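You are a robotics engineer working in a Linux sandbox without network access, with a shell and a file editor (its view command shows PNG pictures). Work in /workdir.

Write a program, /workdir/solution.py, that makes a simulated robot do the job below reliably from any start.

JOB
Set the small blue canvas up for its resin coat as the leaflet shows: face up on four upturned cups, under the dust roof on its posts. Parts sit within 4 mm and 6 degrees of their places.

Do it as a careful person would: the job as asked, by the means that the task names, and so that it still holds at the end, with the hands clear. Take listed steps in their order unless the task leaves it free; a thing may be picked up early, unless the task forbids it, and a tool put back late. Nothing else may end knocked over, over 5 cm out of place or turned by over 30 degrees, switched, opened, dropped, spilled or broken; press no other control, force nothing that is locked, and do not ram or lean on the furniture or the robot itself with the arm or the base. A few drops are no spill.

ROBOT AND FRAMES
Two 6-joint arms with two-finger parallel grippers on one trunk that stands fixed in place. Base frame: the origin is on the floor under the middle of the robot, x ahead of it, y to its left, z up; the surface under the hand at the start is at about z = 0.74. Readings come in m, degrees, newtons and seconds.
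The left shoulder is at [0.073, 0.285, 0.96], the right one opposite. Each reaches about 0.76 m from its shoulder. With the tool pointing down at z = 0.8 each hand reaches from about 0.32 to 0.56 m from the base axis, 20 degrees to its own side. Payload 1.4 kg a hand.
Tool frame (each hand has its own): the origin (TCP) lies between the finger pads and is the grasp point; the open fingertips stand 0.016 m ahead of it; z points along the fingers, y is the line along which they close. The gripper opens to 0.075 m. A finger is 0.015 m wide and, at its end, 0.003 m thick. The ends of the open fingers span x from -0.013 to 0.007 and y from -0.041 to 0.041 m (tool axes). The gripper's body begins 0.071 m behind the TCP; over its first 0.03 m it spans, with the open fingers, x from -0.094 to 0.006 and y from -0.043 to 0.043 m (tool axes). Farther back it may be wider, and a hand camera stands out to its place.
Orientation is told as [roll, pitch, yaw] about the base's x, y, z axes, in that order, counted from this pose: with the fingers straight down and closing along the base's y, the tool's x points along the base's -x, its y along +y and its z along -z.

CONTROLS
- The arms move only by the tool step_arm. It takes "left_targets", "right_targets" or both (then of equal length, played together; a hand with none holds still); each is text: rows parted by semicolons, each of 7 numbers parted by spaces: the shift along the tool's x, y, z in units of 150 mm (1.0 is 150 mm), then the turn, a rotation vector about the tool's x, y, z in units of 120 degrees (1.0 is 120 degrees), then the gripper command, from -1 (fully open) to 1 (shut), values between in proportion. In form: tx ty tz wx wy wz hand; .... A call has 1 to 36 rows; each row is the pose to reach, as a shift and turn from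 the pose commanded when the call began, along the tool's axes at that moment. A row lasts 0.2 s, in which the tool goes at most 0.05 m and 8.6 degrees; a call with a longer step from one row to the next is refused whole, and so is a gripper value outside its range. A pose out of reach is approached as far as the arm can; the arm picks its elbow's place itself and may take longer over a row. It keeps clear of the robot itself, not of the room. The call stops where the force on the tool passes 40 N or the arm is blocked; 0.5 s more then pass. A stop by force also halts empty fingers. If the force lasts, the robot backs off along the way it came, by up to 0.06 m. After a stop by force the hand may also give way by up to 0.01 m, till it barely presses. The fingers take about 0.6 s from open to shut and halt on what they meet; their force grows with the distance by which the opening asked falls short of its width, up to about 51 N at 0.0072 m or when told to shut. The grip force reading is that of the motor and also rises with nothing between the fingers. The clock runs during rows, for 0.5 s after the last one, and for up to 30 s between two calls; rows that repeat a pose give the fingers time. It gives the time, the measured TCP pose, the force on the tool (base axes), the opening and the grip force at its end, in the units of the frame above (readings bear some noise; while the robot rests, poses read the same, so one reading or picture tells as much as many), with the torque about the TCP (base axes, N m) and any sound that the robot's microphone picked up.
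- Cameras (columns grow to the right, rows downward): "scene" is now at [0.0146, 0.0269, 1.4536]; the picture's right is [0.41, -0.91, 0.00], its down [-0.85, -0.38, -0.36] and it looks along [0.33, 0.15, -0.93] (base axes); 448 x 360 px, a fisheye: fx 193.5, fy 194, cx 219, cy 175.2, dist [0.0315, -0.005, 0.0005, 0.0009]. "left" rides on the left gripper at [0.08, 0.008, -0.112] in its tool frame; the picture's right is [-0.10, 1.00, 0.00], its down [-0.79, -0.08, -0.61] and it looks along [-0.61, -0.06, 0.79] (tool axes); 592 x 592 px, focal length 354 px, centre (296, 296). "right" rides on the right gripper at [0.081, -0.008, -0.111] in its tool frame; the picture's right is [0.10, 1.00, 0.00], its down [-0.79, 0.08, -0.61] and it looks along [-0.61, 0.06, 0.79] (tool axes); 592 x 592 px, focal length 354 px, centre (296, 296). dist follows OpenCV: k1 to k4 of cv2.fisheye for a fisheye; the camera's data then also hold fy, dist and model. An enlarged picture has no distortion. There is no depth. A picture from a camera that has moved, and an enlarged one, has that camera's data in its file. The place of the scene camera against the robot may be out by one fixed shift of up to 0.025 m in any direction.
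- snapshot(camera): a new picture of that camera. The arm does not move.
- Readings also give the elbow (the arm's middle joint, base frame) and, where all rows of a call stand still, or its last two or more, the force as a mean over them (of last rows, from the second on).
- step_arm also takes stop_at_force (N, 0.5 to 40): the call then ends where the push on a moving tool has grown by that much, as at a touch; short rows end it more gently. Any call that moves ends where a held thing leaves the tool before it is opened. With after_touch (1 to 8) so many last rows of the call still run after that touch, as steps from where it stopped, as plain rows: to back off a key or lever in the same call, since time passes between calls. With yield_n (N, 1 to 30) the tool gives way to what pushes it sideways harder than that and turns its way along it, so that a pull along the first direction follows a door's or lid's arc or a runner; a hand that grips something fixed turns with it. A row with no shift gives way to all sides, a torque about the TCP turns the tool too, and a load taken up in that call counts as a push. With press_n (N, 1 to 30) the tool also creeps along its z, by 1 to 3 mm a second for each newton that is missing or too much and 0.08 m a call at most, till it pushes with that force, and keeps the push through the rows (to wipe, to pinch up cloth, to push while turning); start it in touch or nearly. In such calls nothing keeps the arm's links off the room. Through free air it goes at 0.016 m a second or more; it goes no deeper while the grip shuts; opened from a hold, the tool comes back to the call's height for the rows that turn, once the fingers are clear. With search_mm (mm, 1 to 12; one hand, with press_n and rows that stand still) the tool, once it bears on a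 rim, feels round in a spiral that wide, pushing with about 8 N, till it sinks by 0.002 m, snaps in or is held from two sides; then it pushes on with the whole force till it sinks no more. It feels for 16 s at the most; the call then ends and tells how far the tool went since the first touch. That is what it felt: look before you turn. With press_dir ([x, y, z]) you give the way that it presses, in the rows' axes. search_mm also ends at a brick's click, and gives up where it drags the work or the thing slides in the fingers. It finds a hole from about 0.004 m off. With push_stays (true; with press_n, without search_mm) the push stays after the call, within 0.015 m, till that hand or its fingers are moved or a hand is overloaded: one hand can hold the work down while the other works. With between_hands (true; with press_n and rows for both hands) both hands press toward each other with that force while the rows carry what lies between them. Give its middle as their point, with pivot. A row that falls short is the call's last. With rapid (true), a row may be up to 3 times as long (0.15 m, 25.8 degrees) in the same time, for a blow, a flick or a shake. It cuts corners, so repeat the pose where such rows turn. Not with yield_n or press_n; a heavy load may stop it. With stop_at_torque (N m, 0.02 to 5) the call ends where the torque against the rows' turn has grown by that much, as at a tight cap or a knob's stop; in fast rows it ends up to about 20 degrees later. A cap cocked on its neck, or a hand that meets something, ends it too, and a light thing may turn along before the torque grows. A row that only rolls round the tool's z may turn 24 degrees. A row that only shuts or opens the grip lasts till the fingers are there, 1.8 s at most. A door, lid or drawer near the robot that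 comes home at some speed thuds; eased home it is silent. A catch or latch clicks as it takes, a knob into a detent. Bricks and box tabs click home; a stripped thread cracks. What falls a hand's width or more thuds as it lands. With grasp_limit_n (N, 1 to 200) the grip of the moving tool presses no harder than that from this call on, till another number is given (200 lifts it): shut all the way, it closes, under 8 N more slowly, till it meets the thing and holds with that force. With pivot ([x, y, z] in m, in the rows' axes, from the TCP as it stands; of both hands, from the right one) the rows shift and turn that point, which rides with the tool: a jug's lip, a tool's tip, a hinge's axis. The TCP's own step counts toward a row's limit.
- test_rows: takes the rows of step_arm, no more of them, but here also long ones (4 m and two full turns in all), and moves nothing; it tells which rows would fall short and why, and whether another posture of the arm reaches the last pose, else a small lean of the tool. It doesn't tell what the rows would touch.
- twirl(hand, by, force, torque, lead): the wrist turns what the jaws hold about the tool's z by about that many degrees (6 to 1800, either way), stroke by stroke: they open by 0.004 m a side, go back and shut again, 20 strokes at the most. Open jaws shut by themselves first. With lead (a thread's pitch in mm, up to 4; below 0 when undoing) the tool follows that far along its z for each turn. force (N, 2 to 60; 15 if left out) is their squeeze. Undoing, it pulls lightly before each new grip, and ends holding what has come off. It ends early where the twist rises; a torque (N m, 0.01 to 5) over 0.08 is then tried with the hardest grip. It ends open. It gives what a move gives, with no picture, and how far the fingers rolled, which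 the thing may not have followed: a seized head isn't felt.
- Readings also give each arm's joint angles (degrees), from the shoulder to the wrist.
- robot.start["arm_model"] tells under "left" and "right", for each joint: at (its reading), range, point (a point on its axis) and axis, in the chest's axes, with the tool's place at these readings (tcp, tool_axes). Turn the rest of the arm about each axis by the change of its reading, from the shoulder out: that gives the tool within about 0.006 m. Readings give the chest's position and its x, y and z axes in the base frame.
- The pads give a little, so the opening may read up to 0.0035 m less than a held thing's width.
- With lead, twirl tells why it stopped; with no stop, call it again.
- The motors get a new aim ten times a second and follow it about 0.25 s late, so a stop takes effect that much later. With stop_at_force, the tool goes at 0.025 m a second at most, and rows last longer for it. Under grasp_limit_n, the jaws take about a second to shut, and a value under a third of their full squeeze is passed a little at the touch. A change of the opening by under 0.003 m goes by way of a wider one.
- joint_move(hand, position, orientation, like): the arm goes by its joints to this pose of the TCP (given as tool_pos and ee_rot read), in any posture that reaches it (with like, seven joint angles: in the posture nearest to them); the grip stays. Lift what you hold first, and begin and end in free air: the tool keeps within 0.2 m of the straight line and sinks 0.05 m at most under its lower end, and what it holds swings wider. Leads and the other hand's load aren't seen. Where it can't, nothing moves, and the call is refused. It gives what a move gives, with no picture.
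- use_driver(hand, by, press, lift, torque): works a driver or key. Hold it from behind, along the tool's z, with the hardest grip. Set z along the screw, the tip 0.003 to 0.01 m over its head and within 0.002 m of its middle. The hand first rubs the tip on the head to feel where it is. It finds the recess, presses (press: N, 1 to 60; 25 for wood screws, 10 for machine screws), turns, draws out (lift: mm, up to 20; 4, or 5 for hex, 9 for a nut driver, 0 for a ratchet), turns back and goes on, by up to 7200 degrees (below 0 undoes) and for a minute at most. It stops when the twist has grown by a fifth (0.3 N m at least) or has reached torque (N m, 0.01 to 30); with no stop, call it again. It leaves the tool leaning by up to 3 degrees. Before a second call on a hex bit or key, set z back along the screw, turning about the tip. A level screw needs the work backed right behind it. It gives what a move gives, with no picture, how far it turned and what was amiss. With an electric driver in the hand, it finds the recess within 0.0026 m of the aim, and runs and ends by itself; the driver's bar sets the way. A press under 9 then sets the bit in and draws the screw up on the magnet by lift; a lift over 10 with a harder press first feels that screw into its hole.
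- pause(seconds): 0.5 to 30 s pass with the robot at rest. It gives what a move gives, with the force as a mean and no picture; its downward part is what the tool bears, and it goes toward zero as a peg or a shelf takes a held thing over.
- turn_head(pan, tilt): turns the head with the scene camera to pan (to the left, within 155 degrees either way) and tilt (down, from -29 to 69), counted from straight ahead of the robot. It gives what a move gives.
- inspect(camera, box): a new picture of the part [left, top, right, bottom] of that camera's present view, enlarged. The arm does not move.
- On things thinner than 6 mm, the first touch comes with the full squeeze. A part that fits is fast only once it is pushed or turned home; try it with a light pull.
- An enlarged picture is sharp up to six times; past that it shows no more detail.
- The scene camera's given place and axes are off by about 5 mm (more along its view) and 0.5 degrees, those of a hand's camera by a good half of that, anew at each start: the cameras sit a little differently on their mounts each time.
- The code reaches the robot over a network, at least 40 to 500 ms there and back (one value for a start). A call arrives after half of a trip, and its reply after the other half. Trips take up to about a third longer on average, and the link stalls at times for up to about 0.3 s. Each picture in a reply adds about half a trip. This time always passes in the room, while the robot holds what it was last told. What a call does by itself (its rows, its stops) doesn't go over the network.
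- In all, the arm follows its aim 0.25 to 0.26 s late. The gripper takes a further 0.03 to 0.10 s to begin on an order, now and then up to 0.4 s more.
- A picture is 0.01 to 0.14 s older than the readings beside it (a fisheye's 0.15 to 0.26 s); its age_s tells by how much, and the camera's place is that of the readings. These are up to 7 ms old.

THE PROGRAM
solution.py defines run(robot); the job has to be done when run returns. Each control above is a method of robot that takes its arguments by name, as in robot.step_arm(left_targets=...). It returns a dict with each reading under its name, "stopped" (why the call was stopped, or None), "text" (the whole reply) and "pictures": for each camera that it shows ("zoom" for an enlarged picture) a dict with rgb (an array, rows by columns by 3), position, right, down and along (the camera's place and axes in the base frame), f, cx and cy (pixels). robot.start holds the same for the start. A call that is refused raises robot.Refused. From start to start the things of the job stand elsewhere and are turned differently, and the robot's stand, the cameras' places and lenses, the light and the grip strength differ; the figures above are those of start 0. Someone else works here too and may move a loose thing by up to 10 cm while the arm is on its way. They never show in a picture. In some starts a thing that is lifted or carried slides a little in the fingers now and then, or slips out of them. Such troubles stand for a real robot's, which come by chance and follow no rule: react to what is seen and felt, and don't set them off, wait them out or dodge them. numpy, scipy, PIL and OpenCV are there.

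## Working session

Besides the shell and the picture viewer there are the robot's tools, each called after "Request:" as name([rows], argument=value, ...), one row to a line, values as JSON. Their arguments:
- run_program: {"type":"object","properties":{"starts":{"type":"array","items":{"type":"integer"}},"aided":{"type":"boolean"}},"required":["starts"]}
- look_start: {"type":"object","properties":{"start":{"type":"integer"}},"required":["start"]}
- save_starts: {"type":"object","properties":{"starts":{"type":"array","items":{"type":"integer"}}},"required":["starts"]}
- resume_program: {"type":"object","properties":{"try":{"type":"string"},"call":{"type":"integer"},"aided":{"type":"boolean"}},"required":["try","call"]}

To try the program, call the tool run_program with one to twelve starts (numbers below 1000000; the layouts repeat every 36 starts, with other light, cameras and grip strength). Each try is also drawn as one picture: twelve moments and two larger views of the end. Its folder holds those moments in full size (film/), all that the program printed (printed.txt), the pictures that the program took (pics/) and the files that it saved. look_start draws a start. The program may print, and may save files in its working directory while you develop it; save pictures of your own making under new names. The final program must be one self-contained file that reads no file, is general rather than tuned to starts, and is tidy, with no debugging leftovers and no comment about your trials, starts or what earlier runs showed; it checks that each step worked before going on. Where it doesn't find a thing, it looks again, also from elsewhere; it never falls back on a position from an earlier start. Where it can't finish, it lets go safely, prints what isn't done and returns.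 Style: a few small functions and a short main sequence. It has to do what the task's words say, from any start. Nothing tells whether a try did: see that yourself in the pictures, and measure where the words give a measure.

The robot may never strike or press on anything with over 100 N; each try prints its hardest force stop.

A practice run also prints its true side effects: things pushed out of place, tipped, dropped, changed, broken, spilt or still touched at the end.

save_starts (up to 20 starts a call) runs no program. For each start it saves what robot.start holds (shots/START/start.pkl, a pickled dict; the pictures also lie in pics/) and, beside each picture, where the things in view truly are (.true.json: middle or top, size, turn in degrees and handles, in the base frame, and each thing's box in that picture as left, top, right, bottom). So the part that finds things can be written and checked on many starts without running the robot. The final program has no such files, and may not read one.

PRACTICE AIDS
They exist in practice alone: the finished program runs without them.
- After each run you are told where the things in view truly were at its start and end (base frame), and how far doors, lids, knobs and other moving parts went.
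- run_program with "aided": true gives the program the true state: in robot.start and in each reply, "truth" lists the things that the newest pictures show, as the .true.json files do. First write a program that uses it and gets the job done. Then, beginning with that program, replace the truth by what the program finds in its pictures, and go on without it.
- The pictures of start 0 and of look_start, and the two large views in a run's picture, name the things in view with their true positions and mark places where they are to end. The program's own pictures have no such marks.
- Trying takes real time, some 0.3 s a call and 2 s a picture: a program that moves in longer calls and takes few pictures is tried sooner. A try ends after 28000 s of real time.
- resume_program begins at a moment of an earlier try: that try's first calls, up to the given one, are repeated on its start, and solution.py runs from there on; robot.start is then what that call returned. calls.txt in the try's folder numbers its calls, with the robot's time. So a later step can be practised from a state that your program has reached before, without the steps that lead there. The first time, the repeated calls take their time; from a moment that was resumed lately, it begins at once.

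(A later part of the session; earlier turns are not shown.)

View /workdir/pics/m.png

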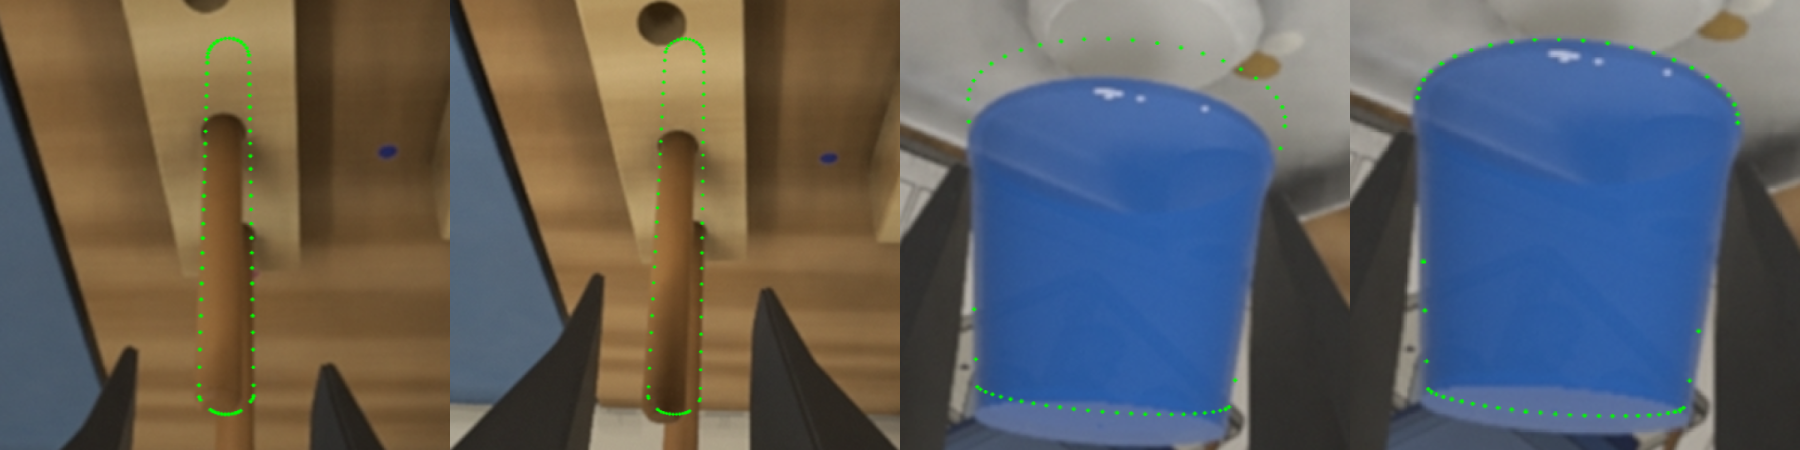

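```bash
cd /workdir && wc -l src/*.py && cat src/10_geom.py src/20_vision.py
```

```text
   71 src/10_geom.py
  160 src/20_vision.py
  192 src/30_shapes.py
   65 src/40_kin.py
  248 src/50_arm.py
  192 src/60_bench.py
  367 src/70_handle.py
  114 src/80_job.py
   30 src/base0.py
   47 src/dbg.py
   94 src/dev.py
   19 src/kin0.py
   16 src/mot0.py
   20 src/t_all.py
   22 src/t_cal.py
   16 src/t_cup.py
   20 src/t_dith.py
   11 src/t_post.py
   17 src/x1.py
   19 src/x2.py
 1740 total
import copy
import itertools

import cv2
import numpy as np
from numpy.linalg import inv, norm
from scipy import ndimage
from scipy.optimize import least_squares
from scipy.spatial.transform import Rotation


class Trouble(Exception):
    """A step did not work as meant."""


# ---------------------------------------------------------------- poses (4 x 4; m, degrees)


def pose(place=(0, 0, 0), axes=np.eye(3)):
    out = np.eye(4)
    out[:3, :3], out[:3, 3] = axes, place
    return out


def shift(x=0, y=0, z=0):
    return pose((x, y, z))


def turn(axis, degrees):
    i, j = {"x": (1, 2), "y": (2, 0), "z": (0, 1)}[axis]
    c, s = np.cos(np.radians(degrees)), np.sin(np.radians(degrees))
    out = np.tile(np.eye(4), np.shape(degrees) + (1, 1))
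    out[..., i, i], out[..., i, j], out[..., j, i], out[..., j, j] = c, -s, s, c
    return out


def from_vector(v):
    """The pose of a shift and a rotation vector, six numbers in all."""
    return pose(v[:3], Rotation.from_rotvec(v[3:], degrees=True).as_matrix())


def to_vector(at):
    return np.r_[at[:3, 3], Rotation.from_matrix(at[:3, :3]).as_rotvec(degrees=True)]


def apply(at, points):
    """Points moved by a pose, or a list of points moved by each of many poses."""
    place = at[:3, 3] if at.ndim == 2 else at[..., None, :3, 3]
    return np.asarray(points) @ np.swapaxes(at[..., :3, :3], -1, -2) + place


def yaw(at):
    return np.degrees(np.arctan2(at[1, 0] - at[0, 1], at[0, 0] + at[1, 1]))


def lean(at):
    return np.degrees(np.arccos(np.clip(at[2, 2], -1, 1)))


def wrap(degrees, period=360):
    return (degrees + period / 2) % period - period / 2


def apart(a, b):
    return norm(a[:2, 3] - b[:2, 3])


def about(frame, spread):
    """A spread of shifts and turns along the axes of a frame, as a spread of the origin's pose."""
    axes = frame[:3, :3]
    return np.block([[axes, np.radians(np.cross(frame[:3, 3], axes.T).T)], [0 * axes, axes]]) * spread

# ---------------------------------------------------------------- fitting outlines to pictures
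# An edge point is a row of: place, tangent, outward direction, and the change of
# (brightness, warmth, greenness) on crossing it outward; no change given means any change.


class View:
    """A pinhole picture, its camera's pose and the pixels that the robot does not cover."""

    def __init__(self, picture, at):
        self.rgb, self.at, self.f = picture["rgb"], at, picture["f"]
        self.centre = np.array([picture["cx"], picture["cy"]]) - .5
        self.smooth = cv2.GaussianBlur(self.rgb.astype(np.float32), (0, 0), .9)
        r, g, b = cv2.split(np.log(self.smooth + 12))
        self.tone = cv2.merge([(r + g + b) / 3, r - b, g - r])
        self.free = np.zeros(r.shape, np.uint8)
        self.free[3:-3, 3:-3] = 1

    def pixels(self, points):
        local = apply(inv(self.at), points)
        return self.centre + self.f * local[..., :2] / np.maximum(local[..., 2:], .005)

    def cover(self, points):
        hull = cv2.convexHull(self.pixels(points).astype(np.int32))
        cv2.fillConvexPoly(self.free, hull, 0)

    def changed_since(self, earlier):
        """A copy in which all is covered that looks as it did in an earlier view."""
        view, change = copy.copy(self), cv2.blur(self.tone - earlier.tone, (3, 3))
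        changed = norm(change - np.median(change, (0, 1)), axis=2) > .12
        view.free = self.free & cv2.dilate(np.uint8(changed), np.ones((21, 21)))
        return view


def sample(image, pixels):
    return cv2.remap(image, np.float32(pixels), None, cv2.INTER_LINEAR, borderMode=cv2.BORDER_REPLICATE)


def crossings(view, edges, at, reach):
    """Along each visible point's normal: edge strength, the point's motion with the pose, and colour."""
    points, axes = apply(at, edges[:, :3]), at[:3, :3]
    seen = sample(view.free, view.pixels(points)[None])[0] > 0 if len(points) else []
    if np.sum(seen) < 8:
        return np.zeros((0, 2 * reach + 1)), np.zeros((0, 6)), np.zeros((0, 2 * reach + 5, 3))
    edges, points = edges[seen], points[seen]
    pixels = view.pixels(points)
    rates = np.stack([view.pixels(points + 1e-5 * axis) - pixels for axis in axes.T], 1) / 1e-5
    normal = np.einsum("na,nap->np", edges[:, 3:6], rates)[:, ::-1] * [1, -1]
    pull = np.einsum("nap,np->na", rates, normal)
    scale = (np.sign(np.sum(pull * edges[:, 6:9], 1)) / (norm(normal, axis=1) + 1e-9))[:, None]
    normal, pull = normal * scale, pull * scale
    across = pixels[:, None] + normal[:, None] * np.arange(-reach - 2, reach + 3)[:, None]
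    tones = sample(view.tone, across)
    change, expected = tones[:, 4:] - tones[:, :-4], edges[:, 9:]
    size = np.sum(expected ** 2, 1)[:, None]
    strength = np.where(size > 0, np.einsum("nkc,nc->nk", change, expected) / (size + 1e-9),
                        norm(change, axis=2) / .15)
    return strength, np.c_[pull, np.radians(np.cross(edges[:, :3], pull))], sample(view.smooth, across)


def search(view, edges, at, spread):
    """The move within spread (a 6 x n root of a covariance) that lays most points on edges."""
    rates = crossings(view, edges, at, 1)[1]
    mean, cov = np.zeros(spread.shape[1]), np.eye(spread.shape[1]) * 1.5
    if not len(rates):
        return mean
    rates = rates @ spread
    reach = int(np.clip(3.5 * np.median(norm(rates, axis=1)), 8, 160))
    strength = np.clip(crossings(view, edges, at, reach)[0], 0, 1)
    draws = np.random.default_rng(0).standard_normal((3000, len(mean)))
    for _ in range(9):
        moves = mean + draws @ np.linalg.cholesky(cov).T
        offsets = moves @ rates.T
        width = max(1., .3 * np.median(offsets.std(0)))
        soft = ndimage.gaussian_filter1d(ndimage.maximum_filter1d(strength, int(2 * width) | 1), width / 2)
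        soft[:, [0, -1]] = 0
        index = np.clip(np.rint(offsets).astype(int) + reach, 0, 2 * reach)
        score = soft[np.arange(len(rates)), index].mean(1) - .004 * np.sum(moves ** 2, 1)
        best = moves[np.argsort(-score)[:60]]
        mean, cov = best.mean(0), np.atleast_2d(np.cov(best.T)) + .1 * cov
    return best[0]


def nearest_edges(strength, colours, reach):
    """Per point: the offset of the likeliest edge in pixels, and its strength up to 1."""
    left, mid, right = strength[:, :-2], strength[:, 1:-1], strength[:, 2:]
    peak = np.where((mid >= left) & (mid >= right) & (mid > .25), np.minimum(mid, 1), 0)
    offset, rows = np.arange(1 - reach, reach), np.arange(len(peak))
    best = np.argmax(peak * np.exp(-(offset / reach) ** 2 * 2), 1)
    steps = [colours[rows, best + i + 3] - colours[rows, best + i + 1] for i in range(3)]
    left, mid, right = (np.sum(step * steps[1], 1) for step in steps)
    fine = np.clip((right - left) / np.maximum(2 * (2 * mid - left - right), 1e-6), -1.2, 1.2)
    return np.where(peak[rows, best] > 0, offset[best] + fine, reach), peak[rows, best]


class Fit:
    """A shape fitted to a view: its pose, that pose's spread, the share of its edges found."""

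    def __init__(self, view, shape, guess, spread):
        spread = np.diag(spread) if np.ndim(spread) == 1 else spread
        move = search(view, shape((inv(guess) @ view.at)[:3, 3]), guess, spread)
        for reach in (9, 6, 4, 3, 3):
            at = guess @ from_vector(spread @ move)
            strength, rates, colours = crossings(view, shape((inv(at) @ view.at)[:3, 3]), at, reach)
            offset, weight = nearest_edges(strength, colours, reach)
            rates = rates @ spread
            wanted = offset + rates @ move
            for _ in range(4):
                trust = weight / (1 + ((wanted - rates @ move) / (reach / 3)) ** 2) ** 2
                information = rates.T * trust @ rates + np.eye(len(move))
                move = np.linalg.solve(information, rates.T @ (trust * wanted))
        self.at = guess @ from_vector(spread @ move)
        self.spread = spread @ inv(np.linalg.cholesky(information)).T
        self.count = np.sum((weight > 0) & (abs(wanted - rates @ move) < 1.5))
        self.share = self.count / max(len(weight), 20)
        self.hidden = len(weight) < 20

    def merit(self):
        return self.share - 5 / (self.count + 1)


def edge_maps(view, change, warmth, blur):
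    """For 16 directions: where an edge of that kind, with that warmth inside it, is near."""
    maps = []
    for angle in np.arange(16) * np.pi / 8:
        outer, inner = (cv2.warpAffine(view.tone, np.array([[1, 0, -d * np.cos(angle)], [0, 1, -d * np.sin(angle)]]),
                                       view.free.shape[::-1], borderMode=cv2.BORDER_REPLICATE) for d in (1.5, -1.5))
        step = outer - inner
        strength = step @ change / (change @ change) if any(change) else norm(step, axis=2) / .15
        maps.append(strength * (warmth[0] < inner[..., 1]) * (inner[..., 1] < warmth[1]) * view.free)
    maps = np.float32(np.clip(maps, 0, 1) * (maps > .9 * np.max(maps, 0)))
    return np.array([cv2.blur(cv2.dilate(m, np.ones((blur, blur))), (3, 3)) for m in maps])


def candidates(view, shape, warmth, places, turns, count):
    """The likeliest poses of a shape among a grid of places and a list of turns."""
    maps, best, best_turn = {}, np.zeros(places.shape[:2]), np.zeros(places.shape[:2], int)
    for (k, turned), strip in itertools.product(enumerate(turns), np.array_split(range(len(places)), 4)):
        edges = shape(apply(inv(turned), view.at[:3, 3] - places[strip].mean((0, 1))))
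        edges = edges[np.linspace(0, len(edges) - 1, 56).astype(int)]
        points = places[strip][:, :, None] + apply(turned, edges[:, :3])
        pixels = view.pixels(points)
        along, out = (view.pixels(points + .001 * edges[:, i:i + 3] @ turned[:3, :3].T) - pixels for i in (3, 6))
        flip = np.sign(along[..., 1] * out[..., 0] - along[..., 0] * out[..., 1])
        sector = np.rint(np.arctan2(-along[..., 0] * flip, along[..., 1] * flip) * 8 / np.pi).astype(int) % 16
        u, v = np.moveaxis(np.clip(pixels + .5, 0, np.array(view.free.shape[::-1]) - 1).astype(int), -1, 0)
        score = 0
        for i, change in enumerate(edges[:, 9:]):
            if tuple(change) not in maps:
                maps[tuple(change)] = edge_maps(view, change, warmth, 7)
            score = score + maps[tuple(change)][sector[..., i], v[..., i], u[..., i]]
        best_turn[strip] = np.where(score > best[strip], k, best_turn[strip])
        best[strip] = np.maximum(score, best[strip])
    poses = []
    for _ in range(count):
        i, j = np.unravel_index(best.argmax(), best.shape)
        poses.append(pose(places[i, j]) @ turns[best_turn[i, j]])
        best[norm(places - places[i, j], axis=2) < .03] = 0
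    return poses
```

```bash
cd /workdir && cat src/30_shapes.py src/40_kin.py
```

```text
# ---------------------------------------------------------------- the parts' shapes
# A part's frame lies in the middle of its foot, z upward.

WARMER, COLDER, BRIGHTER, DARKER, REDDER, ANY = np.array(
    [[0, .25, 0], [0, -.2, 0], [.2, 0, 0], [-.1, 0, 0], [0, 0, -.3], [0, 0, 0]])


def ring(radius, z, change, half=(0, 0), centre=(0, 0), gap=.004):
    """Edge points of a level circle or, with half sides, of a rounded rectangle."""
    count = int(np.clip(1.6 * radius / gap, 0 if any(half) else 6, 12))
    rows = []
    for k, (sx, sy) in enumerate([(1, 1), (-1, 1), (-1, -1), (1, -1)]):
        corner, following = np.multiply(half, (sx, sy)), np.multiply(half, (-sy, sx))
        steps = int(norm(following - corner) / gap + .1)
        rows += [[*corner, k + (i + .5) / count] for i in range(count)]
        rows += [[*(corner + (following - corner) * (i + .5) / steps), k + 1] for i in range(steps)]
    x, y, quarter = np.array(rows).T
    c, s, o = np.cos(quarter * np.pi / 2), np.sin(quarter * np.pi / 2), np.zeros(len(x))
    return np.c_[centre[0] + x + radius * c, centre[1] + y + radius * s, o + z,
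                 -s, c, o, c, s, o, np.tile(change, (len(x), 1))]


def outline(eye, profile, change, sides=0, ends=(True, True), **where):
    """Silhouette, seen from eye, of the convex solid through rings that are given as (radius, z)."""
    widest = max(profile)[0]
    base = ring(widest, 0, change, **where)
    rings = [base[:, :3] + base[:, 6:9] * (radius - widest) + [0, 0, z] for radius, z in profile]
    facing = [np.sum(np.cross(base[:, 3:6], upper - lower) * (eye - lower), 1) > 0
              for lower, upper in zip(rings, rings[1:])]
    facing = [eye[2] < profile[0][1]] + facing + [eye[2] > profile[-1][1]]
    parts = [np.c_[points, base[:, 3:]][below != above] for points, below, above in zip(rings, facing, facing[1:])]
    parts = parts[not ends[0]:len(parts) - (not ends[1])]
    if sides:
        low, high = max(zip(profile, profile[1:]), key=lambda pair: pair[1][1] - pair[0][1])
        middle = np.r_[where.get("centre", (0, 0)), low[1]]
        slope, away = (high[0] - low[0]) / (high[1] - low[1]), eye - middle
        cosine = (low[0] + slope * away[2]) / (norm(away[:2]) + 1e-9)
        for sign in (1, -1) if abs(cosine) < 1 else ():
            angle = np.arctan2(away[1], away[0]) + sign * np.arccos(cosine)
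            out = np.array([np.cos(angle), np.sin(angle), 0])
            up = out * slope + [0, 0, 1]
            parts.append([np.r_[middle + out * low[0] + up * (high[1] - low[1]) * (i + .5) / sides,
                                up, out, change] for i in range(sides)])
    return np.vstack(parts)


CORNERS = np.array([(1, 1), (-1, 1), (-1, -1), (1, -1)])
PADS, SOCKETS = CORNERS * .05, CORNERS * (.105, .085)
SLOTS = [(0, y) for y in (-.066, -.022, .022, .066)]
TABLE, FLOOR, SOCKET_DEPTH, SOCKET_TOP, BLOCK_TOP = .74, .004, .022, .026, .035
CUP_HEIGHT, CANVAS_HALF, CANVAS_THICK, POST_LENGTH, SKIRT = .045, .075, .018, .12, .02
LEAFLET_FACE = shift(y=-.094) @ turn("x", 62)
FINGER = np.array([[7.3, 1.9, 13.2], [7.1, 6.6, -12.6], [6.9, 23, -51.2],
                   [-5.1, .3, 16.5], [-18.4, .3, 1.8], [-28.2, .3, -14]]) / 1000


def tray_edges(eye):
    return np.vstack([outline(eye, [(.0117, FLOOR), (.0117, .014)], WARMER, half=(.113, .093))]
                     + [ring(.00635, SOCKET_TOP, BRIGHTER, centre=c) for c in SOCKETS]
                     + [ring(.01155, SOCKET_TOP, DARKER, centre=c) for c in SOCKETS]
                     + [ring(.0202, .008, DARKER, centre=c) for c in PADS])


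def cup_edges(eye):
    return outline(eye, [(.0255, 0), (.0189, CUP_HEIGHT)], WARMER, sides=6, gap=.003)


def canvas_edges(eye):
    return np.vstack([outline(eye, [(.002, .0005), (.002, .0175)], change, half=(.073, .073), gap=gap)
                      for change, gap in [(WARMER, .004), (ANY, .006)]])


def post_edges(eye):
    profile = [(.004, 0), (.006, .0025), (.006, .1175), (.004, POST_LENGTH)]
    edges = outline(eye, profile, COLDER, sides=24, gap=.0012)
    if norm(eye - [0, 0, POST_LENGTH]) < .17:  # the top end lies in the hand's shadow
        edges[edges[:, 2] > .117, 9:] = 2 * BRIGHTER
    return np.vstack([edges, outline(eye, profile, ANY, sides=24, gap=.0012)])


def holder_edges(eye):
    return ring(.001, .026, ANY, half=(.021, .085))


def full_holder_edges(eye):
    return np.vstack([holder_edges(eye)] + [
        outline(eye, [(.006, .026), (.006, .122)], ANY, sides=16, ends=(False, True), centre=c) for c in SLOTS])


def roof_edges(eye):
    knob = [outline(eye, [(.0142, .04), (.0142, .051)], REDDER, sides=3, ends=(False, True), gap=.001),
            outline(eye, [(.0135, .022), (.0135, .03)], REDDER, ends=(True, False), gap=.001)]
    return np.vstack(knob + [outline(eye, [(.0063, 0), (.0063, .0215)], change, half=(.113, .093), gap=gap)
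                             for change, gap in [(WARMER, .012), (ANY, .005)]])


def leaflet_edges(_):
    edges = ring(.001, 0, DARKER * 1.5, half=(.209, .147), centre=(0, .148), gap=.008)
    axes = LEAFLET_FACE[:3, :3].T
    return np.c_[apply(LEAFLET_FACE, edges[:, :3]), edges[:, 3:6] @ axes, edges[:, 6:9] @ axes, edges[:, 9:]]


def finger_edges(width):
    rows = []
    for side in (1, -1):
        p = (FINGER + [0, width / 2, 0]) * [1, side, 1]
        rows += [np.r_[p[0] - [0, side * .001, 0], 0, 1, 0, 1, 0, 1, .3, 0, 0]] * 3
        rows += [np.r_[p[i] + (p[i + 1] - p[i]) * t, p[i + 1] - p[i], 0, side * out, 0, .3, 0, 0]
                 for i, out in [(0, 1), (1, 1), (3, -1), (4, -1)] for t in np.linspace(.08, .92, 12)]
    return np.array(rows)


def solid(half_x, half_y, low, high, rounding=0, at=np.eye(4)):
    """An upright box with rounded corners: its middle's pose, half sizes and corner radius."""
    return at @ shift(z=(low + high) / 2), np.array([half_x, half_y, (high - low) / 2]), rounding


def rod(radius, low, high, centre=(0, 0)):
    return solid(radius, radius, low, high, radius, shift(*centre))


def distance(points, solids):
    """Each point's distance from the nearest solid, negative inside."""
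    flat = np.float32(np.reshape(points, (-1, 3)).T)
    least = np.ones_like(flat[0])
    for at, half, rounding in solids:
        back, core = np.float32(inv(at)), np.float32(half - [rounding, rounding, 0])
        x, y, z = abs(back[:3, :3] @ flat + back[:3, 3:]) - core[:, None]
        least = np.minimum(least, beyond(beyond(x, y) - np.float32(rounding), z))
    return least.reshape(np.shape(points)[:-1])


def beyond(a, b):
    """The signed distance from a corner, given those from its two sides."""
    return np.sqrt(np.maximum(a, 0) ** 2 + np.maximum(b, 0) ** 2) + np.minimum(np.maximum(a, b), 0)


# name: edges, solids, turn that leaves it looking the same, range of its colour's warmth
KINDS = {
    "tray": (tray_edges, [solid(.125, .105, 0, .014, .012)] + [rod(.012, 0, SOCKET_TOP, c) for c in SOCKETS],
             180, (-.3, .6)),
    "cup": (cup_edges, [rod(.0255, 0, .015), rod(.0235, .015, .03), rod(.021, .03, CUP_HEIGHT)], 0, (-2, -.1)),
    "canvas": (canvas_edges, [solid(CANVAS_HALF, CANVAS_HALF, 0, CANVAS_THICK)], 90, (-3, .5)),
    "block": (None, [solid(.05, .05, 0, BLOCK_TOP)], 90, None),
    "holder": (holder_edges, [solid(.022, .086, 0, .026)], 180, (.35, 1.2)),
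    "post": (post_edges, [rod(.006, 0, POST_LENGTH)], 0, (.5, 1.3)),
    "roof": (roof_edges, [solid(.119, .099, 0, .022), rod(.014, .022, .052)], 180, (-.3, .65)),
    "leaflet": (leaflet_edges, [solid(.21, .149, -.06, 0, at=LEAFLET_FACE @ shift(y=.149)),
                                solid(.2, .085, 0, .03)], 360, (-.3, .6)),
}


class Part:
    """A thing on the table, with its pose as last seen."""

    def __init__(self, name, at=None):
        self.name, self.at = name, at
        self.home = None  # where it was found
        self.place = self.stop = None  # where it belongs and where it is taken next, in the tray's frame
        self.touched = self.lost = False
        self.tries = 0
        self.edges, self.body, self.period, self.warmth = KINDS[name]

    def solids(self, at=None):
        return [((self.at if at is None else at) @ own, half, rounding) for own, half, rounding in self.body]

    def corners(self, at=None):
        signs = np.array(list(itertools.product((1, -1), repeat=3)))
        return np.vstack([apply(own, signs * half) for own, half, _ in self.solids(at)])

    def shell(self):
        """Points spread over its body, in its own frame."""
        points = []
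        for own, half, rounding in self.body:
            grid = np.array(list(itertools.product(*[np.linspace(-h, h, int(h / .012) + 2) for h in half])))
            if rounding == half[0]:
                grid[:, :2] /= np.maximum(norm(grid[:, :2], axis=1, keepdims=True) / rounding, 1)
            points.append(apply(own, grid[(grid[:, 2] < half[2]) | (half[2] > .02)]))
        return np.vstack(points)

    def unhidden(self, at, others):
        """Its shape at that pose, less the edge points that other parts hide."""
        solids = [s for other in others if other is not self for s in other.solids()]

        def shape(eye):
            edges = self.edges(eye)
            rays = eye - edges[:, :3]
            steps = np.arange(.004, .2, .004)[:, None, None] * rays / norm(rays, axis=1)[:, None]
            return edges[distance(apply(at, edges[:, :3] + steps), solids).min(0) > .001]
        return shape


# ---------------------------------------------------------------- the arms' geometry

SIDES = {"left": 1, "right": -1}
DOWN = turn("y", 180)
LIMITS = np.array([[-140, -84, 24, -84, -80, -114], [140, 114, 171, 84, 80, 114]])
FULL_OPEN = .075
PINCH = shift(-.003, 0, .008)  # the middle of the pads' ends, in the tool's frame
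# Balls (x, y, z, radius in mm) that stand for one shut finger, a wedge, and for the rest of the hand.
FINGER_BALLS = np.array([[x, thick - r, z, r] for z, back, thick, r, count in
                         [(10, -10, 4, 7, 2), (-3, -22, 6, 7, 2), (-18, -36, 10, 8, 3), (-35, -55, 17, 9, 3),
                          (-55, -97, 24, 8, 6), (-66, -97, 24, 7, 5)]
                         for x in np.linspace(9 - r, back + r, count)]) / 1000
HAND_BALLS = np.array([[x, y, -85, 16] for x in (-10, -44, -80) for y in (-30, 0, 30)]
                      + [[-44, 0, z, 33] for z in (-115, -145, -170)]
                      + [[-85, 0, -112, 18], [87, 0, -121, 24], [52, 0, -120, 12], [20, 0, -120, 12]]) / 1000
# Convex pieces (mm) that cover half of the shut hand in its own camera's picture.
HAND_MASK = [[(9, -1, 15), (9, 4, 15), (-5, -1, 18), (-19, -1, 3), (-29, -1, -14), (9, 9, -13), (9, -1, -13)],
             [(9, 9, -12), (9, -1, -12), (-29, -1, -12), (-55, -1, -60), (9, -1, -70), (9, 26, -50), (9, 32, -70)],
             [(8, -45, -64.5), (8, 32, -64.5), (-20, 45, -100), (-20, 30, -140), (-20, -45, -140)]]


def links(side, q):
    """Poses of the shoulder, elbow, two wrist links and tool for (many sets of) joint angles."""
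    q = np.moveaxis(q, -1, 0)
    shoulder = shift(.06, .3 * SIDES[side], .96) @ turn("z", q[0]) @ shift(.02) @ turn("y", q[1])
    elbow = shoulder @ shift(z=.264) @ turn("y", q[2] - 90)
    upper_wrist = elbow @ shift(.245, 0, .06) @ turn("y", q[3] - 90)
    wrist = upper_wrist @ shift(z=-.074) @ turn("x", q[4])
    return shoulder, elbow, upper_wrist, wrist, wrist @ turn("z", q[5]) @ shift(-.044, 0, -.1663) @ DOWN


def joint_angles(side, tool):
    """Joint angles for (many) tool poses; beyond reach the elbow's falls under its limit."""
    x, y, z = np.moveaxis((tool @ [.044, 0, .1663, -1])[..., :3] * -1 - [.06, .3 * SIDES[side], .96], -1, 0)
    swing = np.arctan2(y, x)
    m = turn("z", -np.degrees(swing)) @ tool @ DOWN
    pitch = np.arctan2(m[..., 0, 2], m[..., 2, 2])
    out, up = np.hypot(x, y) - .02 + .074 * np.sin(pitch), z + .074 * np.cos(pitch)
    span, a, b = np.hypot(out, up), .264, np.hypot(.245, .06)
    lift = np.arctan2(out, up) - np.arccos(np.clip((a * a + span ** 2 - b * b) / (2 * a * span), -1, 1))
    bend = (np.arccos(np.clip((span ** 2 - a * a - b * b) / (2 * a * b), -1, 1)) + np.arctan2(.06, .245)
            - 5 * np.maximum(span - a - b, 0))
    return np.degrees(np.stack([swing, lift, bend, pitch + np.pi - lift - bend,
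                                -np.arcsin(np.clip(m[..., 1, 2], -1, 1)),
                                np.arctan2(m[..., 1, 0], m[..., 1, 1])], -1))


def arm_balls(frames, opening):
    """Centres and radii of the balls that stand for an arm."""
    shoulder, elbow, upper_wrist, _, tool = frames
    finger = FINGER_BALLS + [0, opening / 2, 0, 0]
    sets = [(tool, np.vstack([finger, finger * [1, -1, 1, 1], HAND_BALLS])),
            (upper_wrist, np.array([[0, 0, 0, .042], [.065, 0, -.074, .036], [.05, 0, -.03, .03]])),
            (elbow, np.array([[0, 0, 0, .05]] + [[x, 0, .06, .035] for x in (.06, .11, .16, .2)])),
            (shoulder, np.array([[0, 0, z, .036] for z in (.1, .15, .2)]))]
    return (np.concatenate([apply(at, balls[:, :3]) for at, balls in sets], -2),
            np.concatenate([balls[:, 3] for _, balls in sets]))


def line(start, end, count):
    """That many poses on the straight way from start to end, the end included."""
    move = to_vector(inv(start) @ end)
    return np.array([start @ from_vector(move * (i + 1) / count) for i in range(count)])
```

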